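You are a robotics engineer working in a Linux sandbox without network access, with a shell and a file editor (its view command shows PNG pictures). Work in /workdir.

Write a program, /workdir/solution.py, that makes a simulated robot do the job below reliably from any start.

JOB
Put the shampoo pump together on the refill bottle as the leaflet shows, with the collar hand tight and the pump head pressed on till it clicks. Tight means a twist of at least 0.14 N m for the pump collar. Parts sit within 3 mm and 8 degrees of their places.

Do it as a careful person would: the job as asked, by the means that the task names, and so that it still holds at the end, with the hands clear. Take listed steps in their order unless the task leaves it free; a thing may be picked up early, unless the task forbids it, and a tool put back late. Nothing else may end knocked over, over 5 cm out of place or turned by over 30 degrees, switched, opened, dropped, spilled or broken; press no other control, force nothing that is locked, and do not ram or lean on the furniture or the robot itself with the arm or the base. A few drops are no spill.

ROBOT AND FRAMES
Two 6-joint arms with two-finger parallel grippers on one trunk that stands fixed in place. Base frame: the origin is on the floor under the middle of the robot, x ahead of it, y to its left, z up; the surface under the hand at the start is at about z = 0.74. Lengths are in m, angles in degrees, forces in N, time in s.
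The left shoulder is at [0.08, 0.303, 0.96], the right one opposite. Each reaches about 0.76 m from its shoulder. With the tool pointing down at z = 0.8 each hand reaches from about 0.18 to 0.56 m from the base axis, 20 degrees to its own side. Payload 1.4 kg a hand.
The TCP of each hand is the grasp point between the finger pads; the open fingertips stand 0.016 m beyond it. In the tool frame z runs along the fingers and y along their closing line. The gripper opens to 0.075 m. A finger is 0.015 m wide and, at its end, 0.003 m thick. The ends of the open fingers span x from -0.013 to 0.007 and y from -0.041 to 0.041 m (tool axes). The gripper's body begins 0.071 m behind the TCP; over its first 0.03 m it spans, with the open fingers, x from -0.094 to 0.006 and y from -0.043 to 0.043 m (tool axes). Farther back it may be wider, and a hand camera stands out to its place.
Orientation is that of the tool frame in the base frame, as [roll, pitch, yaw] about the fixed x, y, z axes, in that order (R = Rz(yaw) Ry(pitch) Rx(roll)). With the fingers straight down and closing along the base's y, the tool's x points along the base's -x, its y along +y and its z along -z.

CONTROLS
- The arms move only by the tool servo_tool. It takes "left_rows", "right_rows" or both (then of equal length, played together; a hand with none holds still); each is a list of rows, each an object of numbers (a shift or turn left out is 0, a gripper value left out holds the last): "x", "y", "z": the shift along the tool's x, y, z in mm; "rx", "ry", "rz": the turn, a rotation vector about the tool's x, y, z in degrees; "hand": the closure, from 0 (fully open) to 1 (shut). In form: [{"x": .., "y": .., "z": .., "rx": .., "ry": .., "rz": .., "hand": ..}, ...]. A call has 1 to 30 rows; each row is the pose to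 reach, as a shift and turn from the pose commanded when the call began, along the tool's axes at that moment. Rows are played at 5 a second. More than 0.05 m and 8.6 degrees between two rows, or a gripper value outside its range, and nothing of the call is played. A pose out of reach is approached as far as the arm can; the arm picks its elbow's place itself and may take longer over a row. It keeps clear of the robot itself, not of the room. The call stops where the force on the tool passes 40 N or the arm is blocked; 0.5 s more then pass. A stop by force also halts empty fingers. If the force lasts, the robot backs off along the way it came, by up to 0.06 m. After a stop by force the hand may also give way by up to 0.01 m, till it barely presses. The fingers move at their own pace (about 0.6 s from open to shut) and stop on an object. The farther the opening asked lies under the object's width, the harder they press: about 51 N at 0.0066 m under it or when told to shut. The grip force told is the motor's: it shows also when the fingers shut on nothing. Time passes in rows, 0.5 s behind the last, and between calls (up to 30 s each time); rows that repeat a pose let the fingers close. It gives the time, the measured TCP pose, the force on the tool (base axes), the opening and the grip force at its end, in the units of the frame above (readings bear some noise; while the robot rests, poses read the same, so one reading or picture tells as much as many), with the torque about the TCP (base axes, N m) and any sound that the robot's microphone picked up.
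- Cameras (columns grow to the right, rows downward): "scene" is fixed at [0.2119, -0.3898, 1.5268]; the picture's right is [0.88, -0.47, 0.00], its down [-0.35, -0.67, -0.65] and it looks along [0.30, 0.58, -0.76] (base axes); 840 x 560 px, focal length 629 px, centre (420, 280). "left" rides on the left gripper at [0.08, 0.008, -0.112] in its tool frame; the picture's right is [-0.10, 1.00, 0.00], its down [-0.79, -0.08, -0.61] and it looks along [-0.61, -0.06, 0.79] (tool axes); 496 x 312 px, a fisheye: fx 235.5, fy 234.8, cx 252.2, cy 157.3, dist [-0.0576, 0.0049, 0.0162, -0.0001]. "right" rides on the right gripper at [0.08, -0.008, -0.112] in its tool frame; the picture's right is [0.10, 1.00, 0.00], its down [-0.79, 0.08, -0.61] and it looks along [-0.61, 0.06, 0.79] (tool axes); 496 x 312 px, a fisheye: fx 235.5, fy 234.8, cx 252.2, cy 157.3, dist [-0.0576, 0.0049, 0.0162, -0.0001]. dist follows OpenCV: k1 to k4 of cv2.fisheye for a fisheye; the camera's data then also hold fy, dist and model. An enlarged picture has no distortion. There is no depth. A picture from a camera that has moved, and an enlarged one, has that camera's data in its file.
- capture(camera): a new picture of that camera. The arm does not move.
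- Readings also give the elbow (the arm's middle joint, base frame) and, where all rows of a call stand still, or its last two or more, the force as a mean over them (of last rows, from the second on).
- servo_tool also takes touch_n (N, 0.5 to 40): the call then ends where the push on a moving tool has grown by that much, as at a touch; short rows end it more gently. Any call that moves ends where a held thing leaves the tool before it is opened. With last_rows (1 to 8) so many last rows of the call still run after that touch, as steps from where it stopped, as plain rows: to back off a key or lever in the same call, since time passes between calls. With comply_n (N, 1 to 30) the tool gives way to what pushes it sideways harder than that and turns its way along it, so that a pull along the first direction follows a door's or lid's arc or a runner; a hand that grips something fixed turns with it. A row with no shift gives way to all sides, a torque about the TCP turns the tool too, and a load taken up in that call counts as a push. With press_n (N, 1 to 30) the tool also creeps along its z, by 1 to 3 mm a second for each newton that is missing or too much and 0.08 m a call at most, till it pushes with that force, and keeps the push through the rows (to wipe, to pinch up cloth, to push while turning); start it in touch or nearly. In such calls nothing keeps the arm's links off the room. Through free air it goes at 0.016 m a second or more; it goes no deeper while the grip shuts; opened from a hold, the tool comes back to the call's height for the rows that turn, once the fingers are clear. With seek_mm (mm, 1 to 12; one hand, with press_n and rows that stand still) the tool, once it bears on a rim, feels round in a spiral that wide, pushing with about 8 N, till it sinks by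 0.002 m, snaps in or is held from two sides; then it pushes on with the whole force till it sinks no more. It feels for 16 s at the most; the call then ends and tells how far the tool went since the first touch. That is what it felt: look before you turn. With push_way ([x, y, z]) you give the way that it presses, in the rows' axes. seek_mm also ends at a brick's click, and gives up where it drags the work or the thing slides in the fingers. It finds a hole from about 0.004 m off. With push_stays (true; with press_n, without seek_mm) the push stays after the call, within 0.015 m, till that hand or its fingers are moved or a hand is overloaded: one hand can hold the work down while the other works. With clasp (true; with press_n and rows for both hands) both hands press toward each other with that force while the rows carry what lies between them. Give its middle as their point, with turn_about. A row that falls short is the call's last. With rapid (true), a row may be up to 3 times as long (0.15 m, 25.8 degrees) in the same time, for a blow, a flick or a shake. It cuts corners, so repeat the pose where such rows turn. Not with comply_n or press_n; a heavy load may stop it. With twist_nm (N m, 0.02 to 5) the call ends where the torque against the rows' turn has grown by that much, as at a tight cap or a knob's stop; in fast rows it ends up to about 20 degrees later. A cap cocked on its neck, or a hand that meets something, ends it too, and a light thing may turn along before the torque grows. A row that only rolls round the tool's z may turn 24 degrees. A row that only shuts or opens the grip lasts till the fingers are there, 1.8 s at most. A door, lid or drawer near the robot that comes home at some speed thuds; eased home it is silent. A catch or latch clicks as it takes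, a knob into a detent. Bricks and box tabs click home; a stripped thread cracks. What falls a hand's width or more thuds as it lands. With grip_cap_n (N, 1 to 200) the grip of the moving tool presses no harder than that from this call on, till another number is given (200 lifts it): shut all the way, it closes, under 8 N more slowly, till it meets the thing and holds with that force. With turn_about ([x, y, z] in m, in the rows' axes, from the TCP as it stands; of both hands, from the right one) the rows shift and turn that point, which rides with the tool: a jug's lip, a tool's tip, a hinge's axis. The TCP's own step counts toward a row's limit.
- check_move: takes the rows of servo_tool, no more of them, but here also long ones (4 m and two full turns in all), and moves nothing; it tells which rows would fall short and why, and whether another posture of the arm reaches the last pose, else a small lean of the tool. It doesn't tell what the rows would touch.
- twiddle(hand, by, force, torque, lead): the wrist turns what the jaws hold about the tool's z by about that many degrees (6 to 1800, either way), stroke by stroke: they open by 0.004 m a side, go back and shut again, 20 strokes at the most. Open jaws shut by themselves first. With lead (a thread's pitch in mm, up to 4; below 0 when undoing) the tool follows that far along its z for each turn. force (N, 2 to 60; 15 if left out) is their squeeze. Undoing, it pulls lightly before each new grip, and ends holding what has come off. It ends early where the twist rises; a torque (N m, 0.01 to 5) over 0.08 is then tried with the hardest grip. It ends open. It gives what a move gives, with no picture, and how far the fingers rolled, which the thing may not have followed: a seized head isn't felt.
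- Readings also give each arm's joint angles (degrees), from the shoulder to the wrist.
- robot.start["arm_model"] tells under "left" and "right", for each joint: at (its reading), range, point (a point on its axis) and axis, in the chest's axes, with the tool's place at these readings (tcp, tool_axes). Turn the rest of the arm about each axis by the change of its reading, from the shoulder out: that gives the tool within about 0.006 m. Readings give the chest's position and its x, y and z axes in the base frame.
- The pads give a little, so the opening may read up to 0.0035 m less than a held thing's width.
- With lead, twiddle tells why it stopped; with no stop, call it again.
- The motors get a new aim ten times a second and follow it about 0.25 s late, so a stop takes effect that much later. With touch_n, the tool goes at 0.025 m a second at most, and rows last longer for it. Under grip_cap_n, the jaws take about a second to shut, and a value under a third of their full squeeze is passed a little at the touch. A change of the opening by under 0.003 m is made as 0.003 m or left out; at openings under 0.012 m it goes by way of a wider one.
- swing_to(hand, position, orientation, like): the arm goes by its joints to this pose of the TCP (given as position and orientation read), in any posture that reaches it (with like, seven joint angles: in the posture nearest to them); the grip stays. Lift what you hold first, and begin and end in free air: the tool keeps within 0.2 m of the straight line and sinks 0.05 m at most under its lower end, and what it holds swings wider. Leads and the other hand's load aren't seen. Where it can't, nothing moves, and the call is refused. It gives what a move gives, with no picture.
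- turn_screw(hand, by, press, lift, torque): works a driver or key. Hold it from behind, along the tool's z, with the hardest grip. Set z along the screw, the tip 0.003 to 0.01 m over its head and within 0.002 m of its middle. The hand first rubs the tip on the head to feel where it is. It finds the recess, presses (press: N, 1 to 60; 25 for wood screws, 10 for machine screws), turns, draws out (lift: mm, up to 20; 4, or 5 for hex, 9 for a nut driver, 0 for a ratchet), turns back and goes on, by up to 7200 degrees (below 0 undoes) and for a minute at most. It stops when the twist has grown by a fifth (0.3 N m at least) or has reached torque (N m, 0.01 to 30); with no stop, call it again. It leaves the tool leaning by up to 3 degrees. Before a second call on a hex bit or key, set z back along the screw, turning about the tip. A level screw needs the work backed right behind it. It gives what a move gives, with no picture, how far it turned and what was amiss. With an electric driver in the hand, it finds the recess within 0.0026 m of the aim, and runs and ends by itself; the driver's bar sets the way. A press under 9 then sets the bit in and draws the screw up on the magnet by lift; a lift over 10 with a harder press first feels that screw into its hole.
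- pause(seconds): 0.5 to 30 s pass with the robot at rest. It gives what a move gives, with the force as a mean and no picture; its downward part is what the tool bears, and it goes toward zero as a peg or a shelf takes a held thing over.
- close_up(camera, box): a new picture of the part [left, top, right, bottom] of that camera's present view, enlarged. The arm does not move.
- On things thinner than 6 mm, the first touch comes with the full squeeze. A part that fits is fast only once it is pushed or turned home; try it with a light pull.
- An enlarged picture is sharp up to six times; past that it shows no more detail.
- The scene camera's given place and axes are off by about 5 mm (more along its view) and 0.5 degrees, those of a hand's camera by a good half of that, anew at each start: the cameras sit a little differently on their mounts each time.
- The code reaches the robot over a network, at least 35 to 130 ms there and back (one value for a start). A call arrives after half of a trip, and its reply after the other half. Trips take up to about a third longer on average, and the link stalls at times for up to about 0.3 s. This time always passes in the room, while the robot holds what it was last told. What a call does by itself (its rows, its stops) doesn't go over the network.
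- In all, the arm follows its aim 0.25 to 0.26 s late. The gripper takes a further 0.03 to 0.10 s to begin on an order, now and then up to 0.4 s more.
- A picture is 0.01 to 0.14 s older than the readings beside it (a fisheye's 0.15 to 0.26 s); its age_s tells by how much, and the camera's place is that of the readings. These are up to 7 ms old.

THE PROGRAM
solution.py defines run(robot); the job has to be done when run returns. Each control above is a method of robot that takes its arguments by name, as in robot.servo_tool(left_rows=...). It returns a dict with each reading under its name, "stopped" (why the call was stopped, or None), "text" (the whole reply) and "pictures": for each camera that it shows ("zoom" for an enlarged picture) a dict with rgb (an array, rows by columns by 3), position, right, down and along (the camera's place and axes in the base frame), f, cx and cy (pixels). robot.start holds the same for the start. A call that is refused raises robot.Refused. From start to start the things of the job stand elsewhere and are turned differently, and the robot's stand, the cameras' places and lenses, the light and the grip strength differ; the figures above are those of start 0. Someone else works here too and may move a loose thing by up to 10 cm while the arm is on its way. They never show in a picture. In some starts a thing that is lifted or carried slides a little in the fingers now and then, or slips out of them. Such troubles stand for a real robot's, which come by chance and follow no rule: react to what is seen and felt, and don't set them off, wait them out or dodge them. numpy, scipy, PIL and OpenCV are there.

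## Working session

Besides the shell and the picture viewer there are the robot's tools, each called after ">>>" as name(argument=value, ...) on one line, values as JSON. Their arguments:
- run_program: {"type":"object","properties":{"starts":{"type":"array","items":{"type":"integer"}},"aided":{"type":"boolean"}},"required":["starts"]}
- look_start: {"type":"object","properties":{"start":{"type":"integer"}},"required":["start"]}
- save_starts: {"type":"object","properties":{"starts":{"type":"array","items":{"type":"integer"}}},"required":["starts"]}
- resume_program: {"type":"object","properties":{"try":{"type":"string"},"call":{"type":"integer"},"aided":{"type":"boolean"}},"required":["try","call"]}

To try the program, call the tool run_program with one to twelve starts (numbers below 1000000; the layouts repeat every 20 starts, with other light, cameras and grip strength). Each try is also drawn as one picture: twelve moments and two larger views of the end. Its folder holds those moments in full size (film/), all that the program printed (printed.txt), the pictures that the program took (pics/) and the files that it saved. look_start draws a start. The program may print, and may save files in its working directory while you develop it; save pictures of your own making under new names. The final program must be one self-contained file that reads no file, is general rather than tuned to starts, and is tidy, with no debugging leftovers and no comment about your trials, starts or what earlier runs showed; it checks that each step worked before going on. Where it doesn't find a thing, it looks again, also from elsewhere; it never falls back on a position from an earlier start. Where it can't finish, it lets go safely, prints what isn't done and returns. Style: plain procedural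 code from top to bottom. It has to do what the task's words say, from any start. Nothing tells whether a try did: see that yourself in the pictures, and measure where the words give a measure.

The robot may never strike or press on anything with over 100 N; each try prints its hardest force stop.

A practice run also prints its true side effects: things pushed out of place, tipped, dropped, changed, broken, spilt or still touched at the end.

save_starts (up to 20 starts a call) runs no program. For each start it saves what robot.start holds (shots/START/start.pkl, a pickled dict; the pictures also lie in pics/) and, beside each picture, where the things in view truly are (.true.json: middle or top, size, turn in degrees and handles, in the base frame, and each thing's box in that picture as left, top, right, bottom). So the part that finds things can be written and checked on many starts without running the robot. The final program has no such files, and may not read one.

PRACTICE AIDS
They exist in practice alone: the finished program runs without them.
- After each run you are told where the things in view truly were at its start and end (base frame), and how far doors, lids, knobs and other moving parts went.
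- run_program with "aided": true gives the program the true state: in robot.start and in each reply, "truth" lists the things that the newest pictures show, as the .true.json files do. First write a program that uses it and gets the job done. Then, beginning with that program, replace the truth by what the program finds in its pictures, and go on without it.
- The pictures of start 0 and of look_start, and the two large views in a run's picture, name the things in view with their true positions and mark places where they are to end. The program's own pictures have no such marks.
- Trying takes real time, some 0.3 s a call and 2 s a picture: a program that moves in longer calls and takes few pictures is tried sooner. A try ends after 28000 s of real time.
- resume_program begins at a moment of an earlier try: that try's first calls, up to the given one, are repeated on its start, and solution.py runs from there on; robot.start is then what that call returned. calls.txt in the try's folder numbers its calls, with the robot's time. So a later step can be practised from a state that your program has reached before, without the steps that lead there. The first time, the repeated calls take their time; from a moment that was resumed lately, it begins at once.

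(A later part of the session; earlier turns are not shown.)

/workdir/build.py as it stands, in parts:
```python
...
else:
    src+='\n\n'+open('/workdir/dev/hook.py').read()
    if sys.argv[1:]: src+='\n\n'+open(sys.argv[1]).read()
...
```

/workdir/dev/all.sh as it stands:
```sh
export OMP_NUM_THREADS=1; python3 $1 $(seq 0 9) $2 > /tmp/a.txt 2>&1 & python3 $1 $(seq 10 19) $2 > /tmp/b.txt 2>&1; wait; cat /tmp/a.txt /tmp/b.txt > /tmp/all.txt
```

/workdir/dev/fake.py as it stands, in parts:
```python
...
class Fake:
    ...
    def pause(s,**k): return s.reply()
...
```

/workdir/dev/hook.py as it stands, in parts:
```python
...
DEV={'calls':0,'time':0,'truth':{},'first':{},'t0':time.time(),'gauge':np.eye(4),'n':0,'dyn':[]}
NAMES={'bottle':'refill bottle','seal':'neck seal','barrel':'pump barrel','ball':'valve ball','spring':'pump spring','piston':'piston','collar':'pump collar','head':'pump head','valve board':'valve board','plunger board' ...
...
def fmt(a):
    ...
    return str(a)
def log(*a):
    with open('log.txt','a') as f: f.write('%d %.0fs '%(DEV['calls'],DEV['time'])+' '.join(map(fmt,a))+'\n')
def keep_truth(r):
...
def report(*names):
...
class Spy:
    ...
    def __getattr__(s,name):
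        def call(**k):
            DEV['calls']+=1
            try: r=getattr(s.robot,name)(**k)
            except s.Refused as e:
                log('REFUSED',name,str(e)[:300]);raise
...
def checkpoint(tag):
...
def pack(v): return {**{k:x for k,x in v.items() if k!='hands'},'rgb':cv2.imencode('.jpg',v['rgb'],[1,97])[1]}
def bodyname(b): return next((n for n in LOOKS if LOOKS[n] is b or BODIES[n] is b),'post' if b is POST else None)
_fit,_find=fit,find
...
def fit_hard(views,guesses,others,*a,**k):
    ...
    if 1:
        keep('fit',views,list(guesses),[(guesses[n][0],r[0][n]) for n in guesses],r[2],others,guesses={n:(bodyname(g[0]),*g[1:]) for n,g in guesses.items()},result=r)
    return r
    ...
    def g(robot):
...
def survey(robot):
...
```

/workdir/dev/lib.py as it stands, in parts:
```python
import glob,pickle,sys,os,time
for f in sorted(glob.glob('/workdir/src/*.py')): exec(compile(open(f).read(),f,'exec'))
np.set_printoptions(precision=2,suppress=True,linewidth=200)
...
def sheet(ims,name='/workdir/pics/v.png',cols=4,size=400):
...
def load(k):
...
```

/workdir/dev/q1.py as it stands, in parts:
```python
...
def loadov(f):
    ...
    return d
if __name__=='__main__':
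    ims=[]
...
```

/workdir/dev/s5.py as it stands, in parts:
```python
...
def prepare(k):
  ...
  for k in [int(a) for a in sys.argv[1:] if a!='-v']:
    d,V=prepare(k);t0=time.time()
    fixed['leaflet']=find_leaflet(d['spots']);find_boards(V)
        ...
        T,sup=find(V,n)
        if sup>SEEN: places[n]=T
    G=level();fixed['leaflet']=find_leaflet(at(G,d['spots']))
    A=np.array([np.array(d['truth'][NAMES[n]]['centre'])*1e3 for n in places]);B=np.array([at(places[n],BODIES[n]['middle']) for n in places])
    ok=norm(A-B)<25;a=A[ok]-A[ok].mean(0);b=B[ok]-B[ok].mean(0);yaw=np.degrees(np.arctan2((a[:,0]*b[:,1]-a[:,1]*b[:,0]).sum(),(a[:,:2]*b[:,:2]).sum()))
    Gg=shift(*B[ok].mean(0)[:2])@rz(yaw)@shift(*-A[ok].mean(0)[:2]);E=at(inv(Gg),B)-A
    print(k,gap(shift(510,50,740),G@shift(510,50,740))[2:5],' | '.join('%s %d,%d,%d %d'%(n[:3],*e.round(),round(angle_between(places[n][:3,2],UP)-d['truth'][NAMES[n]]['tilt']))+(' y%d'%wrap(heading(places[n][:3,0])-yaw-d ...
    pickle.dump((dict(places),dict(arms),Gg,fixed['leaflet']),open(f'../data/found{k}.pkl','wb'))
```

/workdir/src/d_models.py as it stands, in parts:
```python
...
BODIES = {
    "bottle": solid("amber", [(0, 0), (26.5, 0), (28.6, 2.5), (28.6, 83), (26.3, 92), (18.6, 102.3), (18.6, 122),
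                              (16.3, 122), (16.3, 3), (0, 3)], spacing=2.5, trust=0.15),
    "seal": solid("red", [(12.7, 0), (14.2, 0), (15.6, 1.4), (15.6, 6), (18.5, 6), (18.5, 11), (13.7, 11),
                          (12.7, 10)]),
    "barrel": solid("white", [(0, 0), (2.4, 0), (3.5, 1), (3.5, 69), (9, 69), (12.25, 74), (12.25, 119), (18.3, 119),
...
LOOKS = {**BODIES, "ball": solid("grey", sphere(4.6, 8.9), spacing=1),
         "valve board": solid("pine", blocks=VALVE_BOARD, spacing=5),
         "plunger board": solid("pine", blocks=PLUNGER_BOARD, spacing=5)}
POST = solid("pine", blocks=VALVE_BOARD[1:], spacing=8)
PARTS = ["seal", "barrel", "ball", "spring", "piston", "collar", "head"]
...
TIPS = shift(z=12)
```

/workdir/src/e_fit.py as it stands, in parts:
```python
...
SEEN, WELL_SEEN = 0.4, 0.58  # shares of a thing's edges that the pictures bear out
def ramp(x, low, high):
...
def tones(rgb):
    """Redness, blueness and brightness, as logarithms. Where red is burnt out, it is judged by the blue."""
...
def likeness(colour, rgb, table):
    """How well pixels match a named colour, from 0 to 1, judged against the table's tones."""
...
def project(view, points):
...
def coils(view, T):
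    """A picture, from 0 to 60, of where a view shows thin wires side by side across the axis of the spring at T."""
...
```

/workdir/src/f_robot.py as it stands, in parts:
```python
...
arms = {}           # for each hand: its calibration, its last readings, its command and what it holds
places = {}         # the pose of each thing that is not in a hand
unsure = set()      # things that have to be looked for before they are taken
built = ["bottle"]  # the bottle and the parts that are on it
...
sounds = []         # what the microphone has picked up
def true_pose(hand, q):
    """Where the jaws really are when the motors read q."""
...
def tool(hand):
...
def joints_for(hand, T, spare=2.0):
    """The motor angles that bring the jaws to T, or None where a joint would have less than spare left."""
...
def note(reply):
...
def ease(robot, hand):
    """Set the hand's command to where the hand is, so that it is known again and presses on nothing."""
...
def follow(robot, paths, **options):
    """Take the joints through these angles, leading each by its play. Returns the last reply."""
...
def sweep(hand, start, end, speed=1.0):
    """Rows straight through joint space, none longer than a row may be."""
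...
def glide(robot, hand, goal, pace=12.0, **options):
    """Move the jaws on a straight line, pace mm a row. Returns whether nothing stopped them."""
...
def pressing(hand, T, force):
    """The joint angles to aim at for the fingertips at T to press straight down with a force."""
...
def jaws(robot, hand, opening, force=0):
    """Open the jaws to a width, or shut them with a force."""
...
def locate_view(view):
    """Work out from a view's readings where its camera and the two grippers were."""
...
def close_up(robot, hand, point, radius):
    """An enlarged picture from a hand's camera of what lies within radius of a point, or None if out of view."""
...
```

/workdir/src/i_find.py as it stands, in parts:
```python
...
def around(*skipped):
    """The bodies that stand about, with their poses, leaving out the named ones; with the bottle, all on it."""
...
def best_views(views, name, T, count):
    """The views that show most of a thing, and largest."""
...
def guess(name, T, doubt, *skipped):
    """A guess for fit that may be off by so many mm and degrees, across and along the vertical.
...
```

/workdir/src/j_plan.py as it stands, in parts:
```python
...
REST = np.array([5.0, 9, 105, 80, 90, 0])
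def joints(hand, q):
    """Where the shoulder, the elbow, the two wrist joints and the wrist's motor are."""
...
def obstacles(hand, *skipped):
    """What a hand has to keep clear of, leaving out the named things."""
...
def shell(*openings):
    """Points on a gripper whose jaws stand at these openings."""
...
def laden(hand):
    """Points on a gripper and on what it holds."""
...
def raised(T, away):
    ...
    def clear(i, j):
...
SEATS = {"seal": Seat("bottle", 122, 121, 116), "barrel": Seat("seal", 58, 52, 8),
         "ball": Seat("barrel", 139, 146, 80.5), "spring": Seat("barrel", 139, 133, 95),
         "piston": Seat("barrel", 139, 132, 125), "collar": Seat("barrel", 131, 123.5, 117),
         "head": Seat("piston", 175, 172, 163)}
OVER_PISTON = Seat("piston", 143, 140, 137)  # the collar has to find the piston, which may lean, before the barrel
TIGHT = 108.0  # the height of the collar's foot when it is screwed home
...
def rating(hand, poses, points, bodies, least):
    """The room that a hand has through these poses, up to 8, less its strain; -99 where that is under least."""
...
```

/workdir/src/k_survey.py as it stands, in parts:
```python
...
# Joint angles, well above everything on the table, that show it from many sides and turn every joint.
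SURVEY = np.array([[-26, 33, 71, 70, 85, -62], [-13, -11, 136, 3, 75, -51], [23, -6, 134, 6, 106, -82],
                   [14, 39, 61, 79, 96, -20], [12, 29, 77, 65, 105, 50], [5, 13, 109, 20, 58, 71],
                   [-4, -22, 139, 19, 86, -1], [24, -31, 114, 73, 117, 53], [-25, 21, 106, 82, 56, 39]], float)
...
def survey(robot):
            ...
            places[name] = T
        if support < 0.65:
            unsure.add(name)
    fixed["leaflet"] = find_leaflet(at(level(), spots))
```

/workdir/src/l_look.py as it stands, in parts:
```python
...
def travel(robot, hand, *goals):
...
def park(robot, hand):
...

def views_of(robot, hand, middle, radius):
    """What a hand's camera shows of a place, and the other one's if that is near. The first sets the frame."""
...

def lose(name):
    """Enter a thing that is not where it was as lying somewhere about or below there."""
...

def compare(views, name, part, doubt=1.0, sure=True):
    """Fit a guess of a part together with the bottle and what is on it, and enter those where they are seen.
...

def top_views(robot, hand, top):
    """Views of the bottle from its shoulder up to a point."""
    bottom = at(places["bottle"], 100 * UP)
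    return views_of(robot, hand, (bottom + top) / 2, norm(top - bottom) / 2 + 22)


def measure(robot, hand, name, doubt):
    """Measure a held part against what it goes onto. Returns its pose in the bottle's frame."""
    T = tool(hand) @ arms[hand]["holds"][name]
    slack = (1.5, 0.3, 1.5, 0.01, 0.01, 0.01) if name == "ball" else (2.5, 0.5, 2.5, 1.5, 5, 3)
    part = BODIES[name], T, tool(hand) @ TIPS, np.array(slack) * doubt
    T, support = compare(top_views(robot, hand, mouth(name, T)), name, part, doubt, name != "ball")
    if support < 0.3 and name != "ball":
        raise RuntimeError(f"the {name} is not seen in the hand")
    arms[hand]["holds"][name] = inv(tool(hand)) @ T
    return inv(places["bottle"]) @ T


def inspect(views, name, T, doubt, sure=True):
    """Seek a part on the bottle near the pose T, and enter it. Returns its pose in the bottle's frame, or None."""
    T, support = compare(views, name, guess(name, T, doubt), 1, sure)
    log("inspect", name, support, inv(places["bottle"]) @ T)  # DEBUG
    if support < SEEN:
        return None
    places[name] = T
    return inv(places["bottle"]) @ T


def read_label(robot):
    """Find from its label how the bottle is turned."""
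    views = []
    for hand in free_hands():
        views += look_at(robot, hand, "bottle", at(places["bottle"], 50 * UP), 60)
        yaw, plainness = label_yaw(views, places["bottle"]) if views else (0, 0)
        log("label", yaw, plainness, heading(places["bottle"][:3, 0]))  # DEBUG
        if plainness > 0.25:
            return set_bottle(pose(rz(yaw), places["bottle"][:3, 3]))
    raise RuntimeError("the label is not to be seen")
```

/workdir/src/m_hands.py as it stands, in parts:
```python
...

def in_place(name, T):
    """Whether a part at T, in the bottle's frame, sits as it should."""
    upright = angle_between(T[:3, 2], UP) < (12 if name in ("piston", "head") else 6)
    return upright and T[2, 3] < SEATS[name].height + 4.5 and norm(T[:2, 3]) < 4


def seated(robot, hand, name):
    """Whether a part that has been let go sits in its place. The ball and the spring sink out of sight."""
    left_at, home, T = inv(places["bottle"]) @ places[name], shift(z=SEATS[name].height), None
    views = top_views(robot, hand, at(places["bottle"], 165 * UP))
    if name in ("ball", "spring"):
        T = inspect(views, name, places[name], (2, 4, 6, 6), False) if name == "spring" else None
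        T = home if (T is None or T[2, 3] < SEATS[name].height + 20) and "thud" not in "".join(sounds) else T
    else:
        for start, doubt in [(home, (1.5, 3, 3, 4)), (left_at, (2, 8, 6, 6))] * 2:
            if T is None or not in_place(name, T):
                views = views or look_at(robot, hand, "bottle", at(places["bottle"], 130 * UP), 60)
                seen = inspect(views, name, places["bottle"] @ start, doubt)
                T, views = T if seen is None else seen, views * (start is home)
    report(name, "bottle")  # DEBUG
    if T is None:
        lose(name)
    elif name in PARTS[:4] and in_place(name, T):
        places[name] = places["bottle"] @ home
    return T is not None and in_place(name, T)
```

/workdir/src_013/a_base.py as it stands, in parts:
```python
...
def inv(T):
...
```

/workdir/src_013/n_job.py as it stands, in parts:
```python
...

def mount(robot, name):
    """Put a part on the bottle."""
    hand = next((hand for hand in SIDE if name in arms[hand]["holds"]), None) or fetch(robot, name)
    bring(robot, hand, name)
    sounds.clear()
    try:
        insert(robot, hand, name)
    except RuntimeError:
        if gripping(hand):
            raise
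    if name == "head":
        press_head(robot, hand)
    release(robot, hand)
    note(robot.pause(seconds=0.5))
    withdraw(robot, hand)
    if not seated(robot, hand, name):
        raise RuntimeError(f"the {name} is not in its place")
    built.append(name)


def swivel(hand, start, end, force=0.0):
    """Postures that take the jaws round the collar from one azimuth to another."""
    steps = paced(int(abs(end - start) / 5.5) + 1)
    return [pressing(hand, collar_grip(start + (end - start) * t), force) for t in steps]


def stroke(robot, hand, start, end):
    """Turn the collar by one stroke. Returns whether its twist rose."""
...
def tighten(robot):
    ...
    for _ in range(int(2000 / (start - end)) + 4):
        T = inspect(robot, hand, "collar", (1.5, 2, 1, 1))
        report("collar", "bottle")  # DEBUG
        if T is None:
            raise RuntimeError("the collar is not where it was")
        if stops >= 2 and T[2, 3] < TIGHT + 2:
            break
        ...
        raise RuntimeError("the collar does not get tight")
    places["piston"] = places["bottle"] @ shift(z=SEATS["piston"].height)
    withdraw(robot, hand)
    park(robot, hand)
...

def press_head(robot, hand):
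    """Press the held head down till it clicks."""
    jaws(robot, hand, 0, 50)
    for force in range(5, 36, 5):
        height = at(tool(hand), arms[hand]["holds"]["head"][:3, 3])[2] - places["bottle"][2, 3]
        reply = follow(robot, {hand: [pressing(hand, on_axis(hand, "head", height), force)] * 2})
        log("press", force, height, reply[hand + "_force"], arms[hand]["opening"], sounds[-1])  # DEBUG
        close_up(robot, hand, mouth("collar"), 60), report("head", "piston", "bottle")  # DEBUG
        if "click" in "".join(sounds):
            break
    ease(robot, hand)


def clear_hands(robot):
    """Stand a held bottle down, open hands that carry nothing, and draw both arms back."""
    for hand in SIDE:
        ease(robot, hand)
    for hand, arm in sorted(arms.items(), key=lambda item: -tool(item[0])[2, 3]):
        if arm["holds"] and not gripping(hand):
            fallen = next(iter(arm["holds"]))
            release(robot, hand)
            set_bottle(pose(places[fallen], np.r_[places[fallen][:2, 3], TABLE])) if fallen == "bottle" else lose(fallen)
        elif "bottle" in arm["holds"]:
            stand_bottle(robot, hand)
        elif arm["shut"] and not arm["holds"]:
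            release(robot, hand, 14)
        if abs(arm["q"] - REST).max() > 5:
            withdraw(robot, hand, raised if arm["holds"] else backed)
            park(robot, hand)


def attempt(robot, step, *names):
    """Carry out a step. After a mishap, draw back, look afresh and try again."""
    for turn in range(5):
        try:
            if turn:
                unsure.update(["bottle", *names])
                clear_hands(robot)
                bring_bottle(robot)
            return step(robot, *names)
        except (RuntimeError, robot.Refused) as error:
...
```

```bash
cd /workdir && cat > dev/ed.py <<'EOF'
def sub(f,a,b,n=1):
    f='/workdir/src/'+f+'.py' if '/' not in f else f
    s=open(f).read(); assert s.count(a)>=1,(f,a); assert n!=1 or s.count(a)==1,(f,a,s.count(a)); open(f,'w').write(s.replace(a,b))
def between(f,a,b,new):
    f='/workdir/src/'+f+'.py' if '/' not in f else f
    s=open(f).read(); i=s.index(a); j=s.index(b,i) if b else len(s); open(f,'w').write(s[:i]+new+s[j:])
EOF
PYTHONPATH=dev python3 - <<'EOF'
from ed import *
between('l_look','def views_of','def lose','')
between('l_look','def compare','def read_label','''def top_views(robot, hand, top):
    """What a hand's camera shows of the bottle from its shoulder up to a point, and the other one's if that is near."""
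    bottom = at(places["bottle"], 100 * UP)
    views = [close_up(robot, eye, (bottom + top) / 2, norm(top - bottom) / 2 + 22) for eye in (hand, OTHER[hand])
             if norm((tool(eye) @ arms[eye]["mount"])[:3, 3] - bottom) < 400]
    return [view for view in views if view]


def compare(views, name, part, doubt=1.0, sure=True):
    """Fit a guess of a part together with the bottle and what is on it, and enter those where the first view has them.

    Returns the part's pose and the share of its edges that are borne out. If sure, the part is sought harder.
    """
    views = [dict(view, doubt=view["doubt"] * np.repeat((3.5, 2) if k else 0.2, 3 if k else 6))
             for k, view in enumerate(views)]
    guesses = {"bottle": guess("bottle", places["bottle"], np.array([2.5, 2, 0.3, 0.01]) * doubt, name, "piston")}
    if "piston" in built:
        guesses["piston"] = guess("piston", places["piston"], np.array([2.5, 2, 3, 0.01]) * doubt)
    guesses[name] = part
    poses, support, cams = fit_hard(views, guesses, around("bottle", name), ["bottle"] + [name] * sure)
    log("compare", name, support, *(gap(guesses[n][1], poses[n]) for n in guesses), "cam", *(gap(v["T"], cams[v["stand"]])[:3] for v in views[1:]))  # DEBUG
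    if support["bottle"] < SEEN:
        raise RuntimeError("the bottle is not where it was")
    set_bottle(shift(*mouth("bottle", poses["bottle"]) - mouth("bottle")) @ places["bottle"])
    if "piston" in built and support["piston"] > SEEN:
        places["piston"] = poses["piston"]
    return poses[name], support[name]


def measure(robot, hand, name, doubt):
    """Measure a held part against what it goes onto. Returns its pose in the bottle's frame."""
    T = tool(hand) @ arms[hand]["holds"][name]
    slack = (1.5, 0.3, 1.5, 0.01, 0.01, 0.01) if name == "ball" else (2.5, 0.5, 2.5, 1.5, 5, 3)
    part = BODIES[name], T, tool(hand) @ TIPS, np.array(slack) * doubt
    T, support = compare(top_views(robot, hand, mouth(name, T)), name, part, doubt, name != "ball")
    if support < 0.3 and name != "ball":
        raise RuntimeError(f"the {name} is not seen in the hand")
    arms[hand]["holds"][name] = inv(tool(hand)) @ T
    return inv(places["bottle"]) @ T


def inspect(views, name, starts, doubt=(1.5, 3, 4, 4)):
    """Seek a part on the bottle near these poses, and enter it. All poses are in the bottle's frame; None if unseen."""
    best, least = None, SEEN
    for start in starts:
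        T, support = compare(views, name, guess(name, places["bottle"] @ start, doubt), 1, name != "spring")
        log("inspect", name, support, inv(places["bottle"]) @ T)  # DEBUG
        if support > least:
            best, least = inv(places["bottle"]) @ T, support + 0.03
    if best is not None:
        places[name] = places["bottle"] @ best
    return best


''')
between('m_hands','def in_place',None,'''def in_place(name, T):
    """Whether a part that is seen at T, in the bottle's frame, sits as it should."""
    return (T is not None and T[2, 3] < SEATS[name].height + 4.5 and norm(T[:2, 3]) < 4
            and angle_between(T[:3, 2], UP) < (12 if name in ("piston", "head") else 6))


def seated(robot, hand, name):
    """Whether a part that has been let go sits in its place. The ball and the spring sink out of sight."""
    home, left_at = shift(z=SEATS[name].height), inv(places["bottle"]) @ places[name]
    top = at(places["bottle"], 180 * UP)
    if name in ("ball", "spring"):
        T = inspect(top_views(robot, hand, top), name, [left_at]) if name == "spring" else None
        if "thud" not in "".join(sounds) and (T is None or mouth(name)[2] < mouth("barrel")[2] + 8):
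            T = home
    else:
        T = inspect(top_views(robot, hand, top), name, [home, left_at])
        if not in_place(name, T):
            T = inspect(look_at(robot, hand, "bottle", top - 40 * UP, 60), name, [home, left_at], (2, 6, 6, 6))
    report(name, "bottle")  # DEBUG
    if T is None:
        lose(name)
    elif name in PARTS[:4] and in_place(name, T):
        places[name] = places["bottle"] @ home
    return in_place(name, T)
''')
between('n_job','def mount','def swivel','''def mount(robot, name):
    """Put a part on the bottle."""
    if not holder_of(name):
        pick_up(robot, name)
    if arms[holder_of(name)]["passing"]:
        hand_over(robot, name)
    hand = holder_of(name)
    bring(robot, hand, name)
    watch(robot, hand, name)
    sounds.clear()
    try:
        for seat in [OVER_PISTON] * (name == "collar") + [SEATS[name]]:
            insert(robot, hand, name, seat)
    except RuntimeError:
        if gripping(hand):
            raise
    if name == "head" and gripping(hand):
        press_head(robot, hand)
    release(robot, hand)
    note(robot.pause(seconds=0.5))
    withdraw(robot, hand)
    if not seated(robot, hand, name):
        raise RuntimeError(f"the {name} is not in its place")
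    built.append(name)


''')
sub('n_job','''        T = inspect(robot, hand, "collar", (1.5, 2, 1, 1))
''','''        T = inv(places["bottle"]) @ places["collar"]
        T = inspect(top_views(robot, hand, mouth("piston")), "collar", [T], (1.5, 2, 1, 1))
''')
sub('n_job','T[2, 3] < TIGHT + 2:','T[2, 3] < TIGHT + 3.5:')
sub('n_job','''    places["piston"] = places["bottle"] @ shift(z=SEATS["piston"].height)
''','')
between('n_job','def press_head',None,'''def press_head(robot, hand):
    """Press the held head down till it clicks, and let it up again."""
    seat = SEATS["head"]
    jaws(robot, hand, 0, 50)
    for force in range(4, 46, 4):
        reply = follow(robot, {hand: [pressing(hand, on_axis(hand, "head", seat, held_height(hand, "head")), force)] * 2})
        log("press", force, held_height(hand, "head"), reply[hand + "_force"], arms[hand]["opening"], sounds[-1])  # DEBUG
        top_views(robot, hand, mouth("piston")), report("head", "piston", "bottle")  # DEBUG
        if "click" in "".join(sounds) or reply["stopped"]:
            break
    lower(robot, hand, "head", seat, seat.height, 3)
    top_views(robot, hand, mouth("piston")), report("head", "piston", "bottle")  # DEBUG


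def clear_hands(robot):
    """Stand a held bottle down, open hands that carry nothing, and draw both arms back."""
    for hand, arm in arms.items():
        ease(robot, hand)
        for name in arm["holds"]:
            places.pop(name, None)
    for hand in sorted(SIDE, key=lambda hand: (bool(arms[hand]["holds"]), -tool(hand)[2, 3])):
        arm = arms[hand]
        if arm["holds"] and not gripping(hand):
            fallen = next(iter(arm["holds"]))
            release(robot, hand)
            lose(fallen)
        elif "bottle" in arm["holds"]:
            stand_bottle(robot, hand)
        elif arm["shut"] and not arm["holds"]:
            release(robot, hand, 14)
        if abs(arm["q"] - REST).max() > 5:
            withdraw(robot, hand, raised if arm["holds"] else backed)
            park(robot, hand)


def attempt(robot, step, *names):
    """Carry out a step. After a mishap, draw back, look afresh and try again."""
    for turn in range(5):
        try:
            if turn:
                clear_hands(robot)
                unsure.add("bottle")
                bring_bottle(robot)
            return step(robot, *names)
        except (RuntimeError, robot.Refused) as error:
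            problem = str(error)
            log("PROBLEM", problem)  # DEBUG
    raise RuntimeError(problem)


def put_down(robot, hand):
    """Lay what a hand holds on a free patch of the table."""
    points, bodies = laden(hand), obstacles(hand)
    for x, y, yaw in itertools.product((330, 280, 380), (150, 220, 290), range(0, 360, 45)):
        T = shift(x, SIDE[hand] * y) @ rz(yaw) @ ry(180)
        T = raised(T, TABLE + 1 - at(T, points)[:, 2].min())
        if rating(hand, [T, raised(T, 50)], points, bodies, 0) > -50:
            travel(robot, hand, joints_for(hand, raised(T, 50)))
            glide(robot, hand, T, 5)
            release(robot, hand)
            return withdraw(robot, hand)


def let_go(robot):
    """Leave both hands empty and drawn back."""
    for _ in range(3):
        try:
            clear_hands(robot)
            for hand in SIDE:
                if arms[hand]["holds"]:
                    put_down(robot, hand)
            return
        except (RuntimeError, robot.Refused) as error:
            problem = str(error)
    print(f"The hands could not be cleared: {problem}.")


def run(robot):
    steps = [("move the bottle into reach", bring_bottle), *((f"put on the {name}", mount, name) for name in PARTS[:-1]),
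             ("tighten the collar", tighten), ("read the label", read_label), ("put on the head", mount, "head")]
    try:
        survey(robot)
        while steps:
            attempt(robot, *steps[0][1:])
            checkpoint(steps[0][0].replace(" ", "_"))  # DEBUG
            steps.pop(0)
        print("The pump is assembled.")
    except (RuntimeError, robot.Refused) as problem:
        print(f"Stopped: {problem}. Not done:", "; ".join(step[0] for step in steps))
    let_go(robot)
''')
sub('dev/hook.py',"def bodyname(b): return next((n for n in LOOKS if LOOKS[n] is b or BODIES[n] is b),'post' if b is POST else None)",
"def bodyname(b): return next((n for n in LOOKS if LOOKS[n]['edges'] is b['edges'] or BODIES[n] is b),'post' if b is POST else None)")
sub('dev/hook.py',"[(guesses[n][0],r[0][n]) for n in guesses],r[2],others,guesses={n:(bodyname(g[0]),*g[1:]) for n,g in guesses.items()},result=r)",
"[(b,r[0][n]@P) for n,g in guesses.items() for b,P in [(g[0],np.eye(4)),*g[0]['riders']]],r[2],others,guesses={n:(bodyname(g[0]),*g[1:]) for n,g in guesses.items()},result=r,names=a[0])")
sub('dev/hook.py',"""def log(*a):
""","""class Abort(Exception): pass
LIMIT={'problems':4,'time':1250}
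def log(*a):
    _log(*a)
    if a and isinstance(a[0],str) and a[0]=='PROBLEM':
        DEV['problems']=DEV.get('problems',0)+1
        if DEV['problems']>=LIMIT['problems']: raise Abort('too many problems')
def _log(*a):
""")
sub('dev/hook.py',"""            DEV['calls']+=1
""","""            DEV['calls']+=1
            if DEV['time']>LIMIT['time']: raise Abort('too long')
""")
EOF
cat > dev/t1.py <<'EOF'
from lib import *
for h in SIDE: arms[h]={'base':np.eye(4),'offset':np.zeros(6)}
qs=[REST,*SURVEY]
m=0
for a,b in zip(qs,qs[1:]):
    r=[]
    for q in sweep('left',a,b):
        r.append(max(at(true_pose('left',q),shell(75))[:,1].max(),joints('left',q)[:,1].max()+45))
    print(b,max(r),r[-1])
EOF
cd dev && python3 t1.py
```

```text
[-26.  33.  71.  70.  85. -62.] 593.4845400341679 593.4845400341679
[-13. -11. 136.   3.  75. -51.] 585.1573089775186 476.46280011124304
[ 23.  -6. 134.   6. 106. -82.] 472.5878793278649 347.967803874935
[ 14.  39.  61.  79.  96. -20.] 345.274186989989 340.16156208800663
[ 12.  29.  77.  65. 105.  50.] 340.84176618364484 340.84176618364484
[  5.  13. 109.  20.  58.  71.] 343.25688514504685 343.25688514504685
[ -4. -22. 139.  19.  86.  -1.] 380.19292959080263 380.19292959080263
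[ 24. -31. 114.  73. 117.  53.] 392.16926955680043 392.16926955680043
[-25.  21. 106.  82.  56.  39.] 499.16609152060886 499.16609152060886
```

```bash
cd /workdir && PYTHONPATH=dev python3 - <<'EOF'
from ed import *
sub('k_survey','[[-26, 33, 71, 70, 85, -62]','[[-19, 33, 71, 70, 85, -62]')
sub('k_survey','''        if support < 0.65:
''','''        if support < 0.65 or name == "spring" and T[2, 2] < 0.985:
''')
sub('dev/s5.py',"        if sup>SEEN: places[n]=T\n","        if sup>SEEN: places[n]=T\n        sups[n]=sup\n")
sub('dev/s5.py',"    d,V=prepare(k);t0","    sups={};d,V=prepare(k);t0")
sub('dev/s5.py',"'t %.1f'%(time.time()-t0)","'t %.1f'%(time.time()-t0),'sup bottle %.2f spring %.2f'%(sups['bottle'],sups['spring'])")
EOF
cp -r data data_bak013 2>/dev/null; cd dev && time bash all.sh s5.py; cut -c1-260 /tmp/all.txt
```

```text
0 [ 1.61 -0.39  0.06] val 4,-1,0 0 y0 | plu 0,-1,0 0 y0 | bot -2,1,1 0 | col 0,0,0 1 | pis 0,-1,-1 1 | sea -1,0,1 0 | bar -1,0,-1 0 | hea 1,-1,1 -2 y0 | bal -1,2,0 0 {'spring'} t 26.2 sup bottle 0.70 spring 0.26
1 [ 3.94 -0.09 -0.04] val 2,-1,0 0 y0 | plu 1,1,0 0 y0 | bot 0,-1,-1 0 | col 0,0,0 1 | pis -2,1,1 0 | sea -1,0,0 0 | bar 0,-1,0 0 | hea 1,1,-1 1 y0 | bal -1,0,1 0 {'spring'} t 26.3 sup bottle 0.74 spring 0.22
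2 [ 3.02 -0.07 -0.2 ] val 3,0,0 0 y0 | plu 1,0,0 0 y0 | bot -1,0,0 0 | col -1,-1,0 0 | pis 0,0,0 0 | sea -1,0,1 1 | bar -1,-1,0 0 | hea 1,0,1 1 y0 | bal -1,2,1 0 {'spring'} t 27.5 sup bottle 0.63 spring 0.15
3 [ 4.16 -0.27 -0.12] val 2,0,0 0 y0 | plu 1,-1,0 0 y0 | bot -1,0,0 0 | col -1,0,0 1 | pis -1,0,-1 1 | sea 0,1,0 0 | bar 0,0,-1 0 | hea 1,0,0 1 y0 | bal -2,0,1 0 {'spring'} t 27.5 sup bottle 0.69 spring 0.17
4 [ 0.74 -0.07  0.07] val 2,0,0 0 y0 | plu 2,1,0 0 y0 | bot 1,-1,-2 0 | col 0,1,0 0 | pis -2,-1,0 1 | sea -1,1,1 2 | bar -2,-1,1 0 | hea 0,1,1 4 y0 | bal 94,-386,-4 0 {'spring'} t 27.1 sup bottle 0.71 spring 0.22
5 [ 4.16 -0.32 -0.41] val 4,-1,0 0 y0 | plu 2,2,0 0 y0 | bot -1,0,0 0 | col 0,0,0 0 | pis 0,0,0 0 | sea 0,0,1 0 | bar -1,-1,0 -1 | hea -2,0,1 3 y0 | bal -1,-1,0 1 {'spring'} t 29.2 sup bottle 0.66 spring 0.18
6 [ 2.71 -0.14 -0.06] val 3,-1,0 0 y0 | plu 1,1,0 0 y0 | bot 0,-1,-1 0 | col 0,0,0 -1 | pis -2,0,0 1 | sea -2,0,1 1 | bar -2,0,1 0 | hea 0,1,-2 1 y0 | bal 0,0,0 0 {'spring'} t 26.2 sup bottle 0.71 spring 0.08
7 [ 2.72 -0.25 -0.32] val 2,0,0 0 y0 | plu 1,-1,0 0 y0 | bot -1,0,0 0 | col 0,0,0 0 | pis 1,0,0 0 | sea -1,0,1 0 | bar 0,0,-1 0 | hea -1,0,1 3 y0 | bal 0,1,1 0 {'spring'} t 25.6 sup bottle 0.62 spring 0.14
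8 [ 0.33 -0.29 -0.45] val 2,-1,0 0 y0 | plu 1,2,0 0 y0 | bot -2,1,1 0 | col 0,0,1 0 | pis -1,0,1 0 | sea 0,-1,0 0 | bar 0,0,0 0 | hea 0,1,0 1 y0 | bal 0,-1,1 1 {'spring'} t 41.3 sup bottle 0.71 spring 0.27
9 [ 1.51 -0.11 -0.09] val 3,0,0 0 y0 | plu 2,1,0 0 y0 | bot 0,-1,-1 0 | col -1,0,0 0 | pis -1,0,2 0 | sea -1,0,1 1 | bar 0,-1,0 0 | hea 0,0,1 2 y0 | bal -1,0,0 0 {'spring'} t 26.8 sup bottle 0.69 spring 0.09
10 [ 3.04 -0.09 -0.31] val 3,-1,0 0 y0 | plu 2,2,0 0 y0 | bot 0,-1,0 0 | col -1,0,0 -1 | pis 0,0,0 0 | sea -1,0,1 0 | bar -1,0,1 0 | hea 0,1,1 2 y0 | bal 0,0,0 0 {'spring'} t 26.4 sup bottle 0.74 spring 0.15
11 [ 0.46 -0.1  -0.61] val 3,-1,0 0 y0 | plu 1,1,0 0 y0 | bot -1,-1,0 0 | col -1,0,0 0 | pis -2,0,1 0 | sea -1,0,1 0 | bar -1,0,0 0 | hea 1,1,-2 -1 y0 | bal -1,1,0 1 {'spring'} t 25.7 sup bottle 0.73 spring 0.25
12 [ 0.8   0.03 -0.16] val 3,0,0 0 y0 | plu 1,2,0 0 y0 | bot 0,-1,-1 0 | col 0,0,0 0 | pis -1,0,0 0 | sea -2,-1,2 0 | bar -1,0,0 0 | hea -1,0,0 1 y0 | bal 0,0,0 0 {'spring'} t 26.9 sup bottle 0.78 spring 0.10
13 [ 6.42 -0.   -0.04] val 2,-2,0 0 y0 | plu 2,2,0 0 y0 | bot 0,0,-1 0 | col -2,0,0 1 | pis 0,1,0 1 | sea -2,0,1 1 | bar 0,-1,-1 -1 | hea 0,1,-1 1 y0 | bal 1,-1,-1 0 {'spring'} t 25.7 sup bottle 0.60 spring 0.10
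14 [ 0.74 -0.03 -0.32] val 2,-2,0 0 y0 | plu 3,2,0 0 y0 | bot -1,0,-1 0 | col -1,1,0 0 | pis -2,0,1 0 | sea -1,0,1 0 | bar -1,-1,0 0 | hea 1,0,-2 1 y-1 | bal 0,0,0 0 {'spring'} t 26.4 sup bottle 0.75 spring 0.27
15 [ 1.47 -0.39 -0.29] val 2,0,0 0 y0 | plu 2,2,0 0 y0 | bot 1,0,-1 0 | col -1,0,0 1 | pis -1,0,1 0 | sea -1,0,1 0 | bar 0,0,0 0 | hea 0,-1,1 -3 y0 | bal -1,0,0 0 {'spring'} t 28.3 sup bottle 0.73 spring 0.18
16 [-2.41  0.12  0.02] val 3,0,0 0 y0 | plu 2,2,0 0 y0 | bot 0,-1,-1 0 | col -1,1,0 -1 | pis -1,1,1 0 | sea 0,-1,1 0 | bar -1,-1,1 0 | hea -1,0,0 3 y0 | bal -1,0,0 0 {'spring'} t 26.7 sup bottle 0.77 spring 0.06
17 [ 1.67  0.02 -0.93] val 3,-1,0 0 y0 | plu 2,1,0 0 y0 | bot 0,-1,-1 1 | col 0,0,-1 0 | pis -1,0,0 0 | sea -2,0,1 0 | bar 0,0,1 -1 | hea 0,0,0 1 y0 | bal -1,1,1 1 {'spring'} t 24.5 sup bottle 0.71 spring 0.29
18 [ 0.84 -0.12 -0.3 ] val 2,-1,0 0 y0 | plu 0,1,0 0 y0 | bot 0,-1,-1 0 | col -1,0,0 0 | pis -1,0,0 0 | sea 0,-1,0 0 | bar -1,1,0 0 | hea 1,1,-2 3 y0 | bal -1,0,1 0 {'spring'} t 33.1 sup bottle 0.70 spring 0.11
19 [ 4.59 -0.2  -0.22] val 3,-1,0 0 y0 | plu 1,0,0 0 y0 | bot 0,0,0 0 | col 0,1,0 1 | pis -1,0,0 1 | sea -1,0,1 1 | bar 0,0,-1 -1 | hea 0,1,1 3 y0 | bal -1,0,0 0 {'spring'} t 27.3 sup bottle 0.71 spring 0.19
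real	4m46.636s
user	8m57.852s
sys	0m16.218s
```

```bash
cd /workdir && cp data_bak013/found*.pkl data/ && cd dev && cat > t2.py <<'EOF'
from s5 import *
ims=[]
for k in map(int,sys.argv[1:]):
    d,V=prepare(k);P,A,Gg,L=pickle.load(open(f'../data_bak013/found{k}.pkl','rb'))
    for h in SIDE: arms[h]['base']=A[h]['base']
    for v in V: locate_view(v)
    places.update(P);T=P['spring']
    for v in best_views(V,'spring',T,8)[::2]:
        p=middle_of('spring',T);u=project(v,p);px=v['f']/norm(p-v['T'][:3,3]);s=int(32*px)
        crop=lambda i:cv2.getRectSubPix(i,(2*s,2*s),tuple(u.astype(float)))
        g=lambda a:np.repeat((a*255).astype(np.uint8)[...,None],3,2)
        print(k,'px/mm %.1f'%px,end=' ')
        ims+=[crop(v['rgb']),crop(g(coils(v,T)/60)),crop(g(likeness('white',v['rgb'],v['table'])))]
sheet(ims,cols=12,size=130)
EOF
python3 t2.py 0 3 6 7 9 16
```

```text
0 px/mm 1.1 0 px/mm 1.1 0 px/mm 1.0 0 px/mm 1.2 3 px/mm 1.3 3 px/mm 0.8 3 px/mm 1.0 3 px/mm 0.4 6 px/mm 1.1 6 px/mm 1.0 6 px/mm 0.8 6 px/mm 0.5 7 px/mm 1.0 7 px/mm 0.7 7 px/mm 0.5 9 px/mm 1.1 9 px/mm 1.0 9 px/mm 0.7 9 px/mm 0.5 16 px/mm 1.3 16 px/mm 1.0 16 px/mm 0.9 16 px/mm 0.7 
```

View /workdir/pics/v.png

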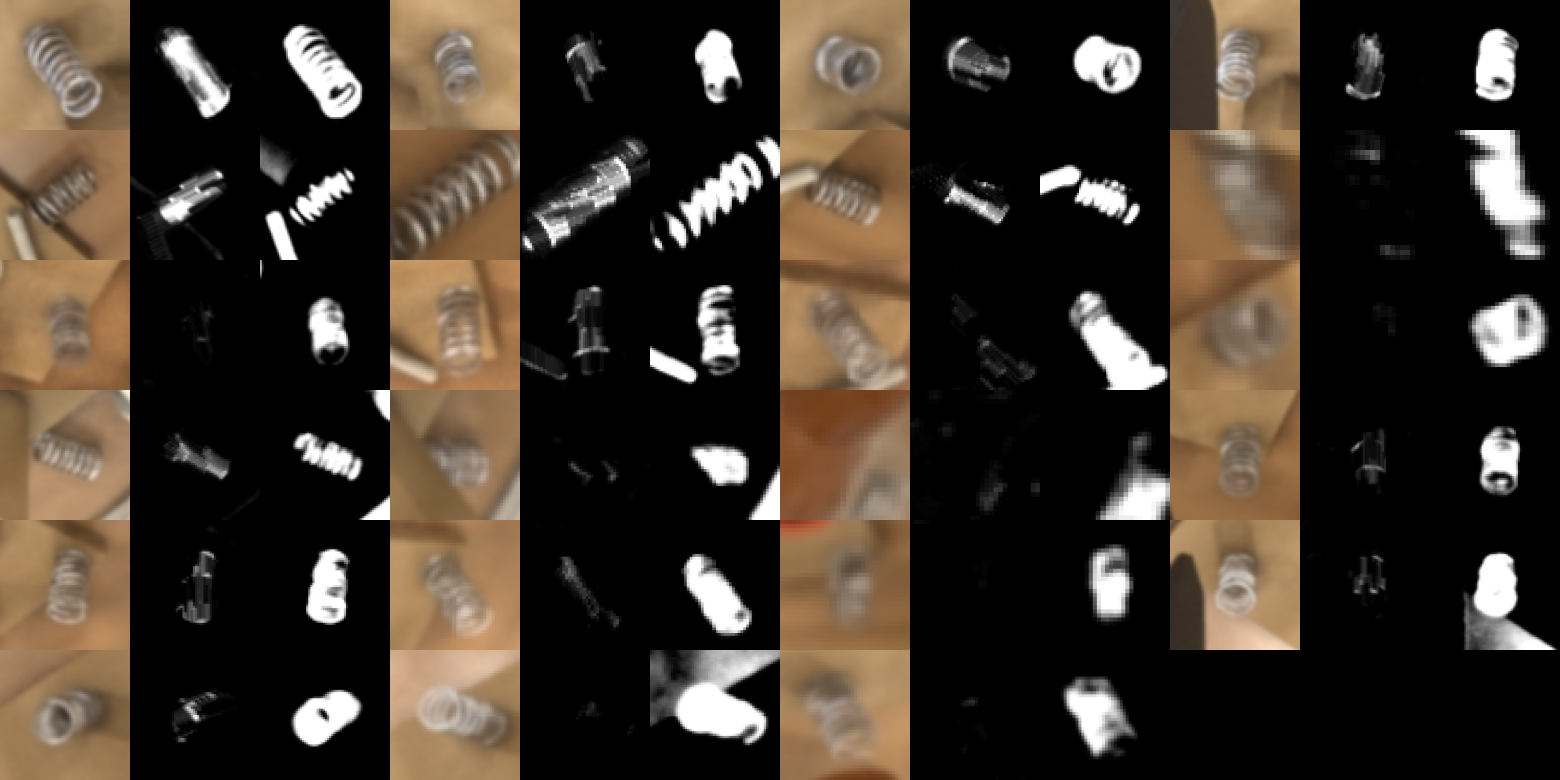

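```bash
cd /workdir && PYTHONPATH=dev python3 - <<'EOF'
from ed import *
between('e_fit','def coils','def edge_offsets','''def coils(view, T):
    """A picture, from 0 to 60, of where a view shows the spring at T.

    From near by it is known by thin wires side by side across its axis, from afar by its colour.
    """
    middle = at(T, BODIES["spring"]["middle"])
    scale = view["f"] / norm(middle - view["T"][:3, 3])
    way = unit(project(view, middle + T[:3, 2]) - project(view, middle)) * scale

    def smoothed(picture, how, length):
        half = (way * length / 2).clip(-40, 40).round().astype(int)
        size = abs(half).max()
        line = cv2.line(np.zeros((2 * size + 1, 2 * size + 1), np.uint8), size - half, size + half, 1)
        return cv2.morphologyEx(picture, how, line)

    if scale < 2.2:
        return 60 * smoothed(likeness("white", view["rgb"], view["table"]), cv2.MORPH_CLOSE, 5)
    picture = tones(view["rgb"]) @ np.float32([[0, -2], [0, 2], [1, 0]])
    thin = norm(smoothed(picture, cv2.MORPH_CLOSE, 3.5) - smoothed(picture, cv2.MORPH_OPEN, 3.5))
    wires = ramp(thin, 0.08, 0.4) * (0.25 + 0.75 * likeness("grey", view["rgb"], view["table"]))
    return 60 * smoothed(wires, cv2.MORPH_CLOSE, 7)


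''')
EOF
cd dev && cat > t3.py <<'EOF'
from q1 import *
import re
# replay the saved fits of a run with the present code
def replay(f,shake=0,seed=0):
    d=loadov(f);G=d['gauge'];names=list(d['guesses']);n=names[0];V=d['views']
    b,T,frame,doubt=d['guesses'][n]
    if len(names)==1:
        r=fit_hard(V,{n:guess(n,T,doubt[[0,2,3,5]])},around(n),[n],9)
        return d,n,r[0][n],r[1],None
    held=any(n in a['holds'] for a in arms.values())
    if shake and len(V)>1: V[1]=dict(V[1],T=shift(*np.random.default_rng(seed).normal(0,shake,3))@V[1]['T'])
    for v in V: v['doubt']=np.array([1,1,1,.12,.12,.12])
    global last
    try: P,s=compare(V,n,(BODIES[n],T,frame,doubt),1,n!='ball' and (held or n!='spring'))
    except RuntimeError as e: P=T
    return d,n,P,last[1],inv(places['bottle'])@P
_fh=fit_hard
def fit_hard(*a):
    global last
    last=_fh(*a);return last
def truth(d,n):
    t=d['truth'].get(NAMES[n]);return np.array(t['centre'])*1e3,t['tilt']
if __name__=='__main__':
  for f in sorted(glob.glob(sys.argv[1])):
    t0=time.time();d,n,P,s,rel=replay(f);c,tilt=truth(d,n);tag=re.sub(r'.*start(\d+)/ov/(.*).pkl',r'\1:\2',f)
    old=d['result'][0][n]
    if rel is None: print(tag,fmt(s),'old %.2f'%d['result'][1][n],'err',at(inv(d['gauge']),middle_of(n,P))-c,'old',at(inv(d['gauge']),middle_of(n,old))-c,'tilt %.0f old %.0f true %.0f'%(angle_between(P[:3,2],UP),angle_between(old[:3,2],UP),tilt),flush=True)
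    else:
        cb,_=truth(d,'bottle');e=(middle_of(n,P)-middle_of('bottle'))@d['gauge'][:3,:3]-(c-cb)
        out=[]
        for seed in range(int(os.environ.get('N',0))):
            r=replay(f,4,seed)[4];out.append('%.1f'%norm(at(r,BODIES[n]['middle'])-at(rel,BODIES[n]['middle'])))
        print(tag,len(d['views']),fmt(s),'old',fmt(d['result'][1]),'err',e.round(1),'tilt %.0f true %.0f'%(angle_between(P[:3,2],UP),tilt),'z %.0f'%rel[2,3],*out,'t %.1f'%(time.time()-t0),flush=True)
EOF
export OMP_NUM_THREADS=1; python3 t3.py '../runs/013_start*/ov/*fit_spring.pkl' > /tmp/a.txt 2>&1 & python3 t3.py '../runs/013_start*/ov/*fit_spring_b*.pkl' > /tmp/b.txt 2>&1; wait; cat /tmp/a.txt /tmp/b.txt | cut -c1-200
```

```text
11:0181_fit_spring {spring: 0.77} old 0.94 err [-1.93 -3.46 -0.88] old [-2.13 -3.54 -0.9 ] tilt 2 old 1 true 0
11:0183_fit_spring {spring: 0.55} old 0.82 err [-1.97 -3.39 -0.3 ] old [-2.03 -3.26 -1.12] tilt 2 old 1 true 0
13:0187_fit_spring {spring: 0.47} old 0.95 err [-1.23 -3.11 -0.65] old [-1.23 -2.81 -0.53] tilt 1 old 1 true 0
13:0189_fit_spring {spring: 0.62} old 0.86 err [-1.29 -2.68 -1.91] old [-1.19 -2.83 -0.68] tilt 1 old 2 true 0
3:0269_fit_spring {spring: 0.38} old 0.49 err [ 1.73  2.7  -3.5 ] old [ 1.65  2.59 -3.5 ] tilt 90 old 90 true 90
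3:0271_fit_spring {spring: 0.33} old 0.54 err [ 1.65  1.2  -3.72] old [ 1.32  0.74 -3.82] tilt 90 old 90 true 90
6:0195_fit_spring {spring: 0.65} old 0.74 err [ 1.1  -0.7  -2.07] old [ 1.54 -0.87 -1.97] tilt 3 old 0 true 0
6:0197_fit_spring {spring: 0.60} old 0.69 err [-2.22 -1.8  -2.23] old [-1.91 -2.01 -2.25] tilt 2 old 0 true 0
7:0240_fit_spring {spring: 0.48} old 0.69 err [-6.33  4.29 10.37] old [-10.27   2.31  10.17] tilt 44 old 43 true 90
7:0242_fit_spring {spring: 0} old 0.00 err [-10.27   2.3   10.17] old [-10.27   2.31  10.17] tilt 43 old 43 true 90
7:0263_fit_spring {spring: 0} old 0.00 err [-0.54 -1.41 -0.87] old [-0.54 -1.41 -0.87] tilt 89 old 89 true 90
7:0283_fit_spring {spring: 0} old 0.00 err [ 0.35 -0.93 -3.26] old [ 0.35 -0.93 -3.26] tilt 89 old 89 true 90
7:0303_fit_spring {spring: 0} old 0.00 err [ 0.58 -0.75 -3.32] old [ 0.58 -0.75 -3.32] tilt 90 old 90 true 90
7:0323_fit_spring {spring: 0} old 0.00 err [ 0.48 -0.88 -3.22] old [ 0.48 -0.88 -3.22] tilt 89 old 89 true 90
8:0188_fit_spring {spring: 0.48} old 0.58 err [ 3.49 -1.57 -2.19] old [ 4.98 -1.26 -2.7 ] tilt 89 old 90 true 90
8:0190_fit_spring {spring: 0.47} old 0.62 err [ 6.4  -2.08 -2.32] old [ 6.57 -2.41 -2.32] tilt 90 old 90 true 90
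Traceback (most recent call last):
  File "/workdir/dev/t3.py", line 25, in <module>
    t0=time.time();d,n,P,s,rel=replay(f);c,tilt=truth(d,n);tag=re.sub(r'.*start(\d+)/ov/(.*).pkl',r'\1:\2',f)
                               ~~~~~~^^^
  File "/workdir/dev/t3.py", line 16, in replay
    return d,n,P,last[1],inv(places['bottle'])@P
                 ^^^^
NameError: name 'last' is not defined. Did you mean: 'list'?
```

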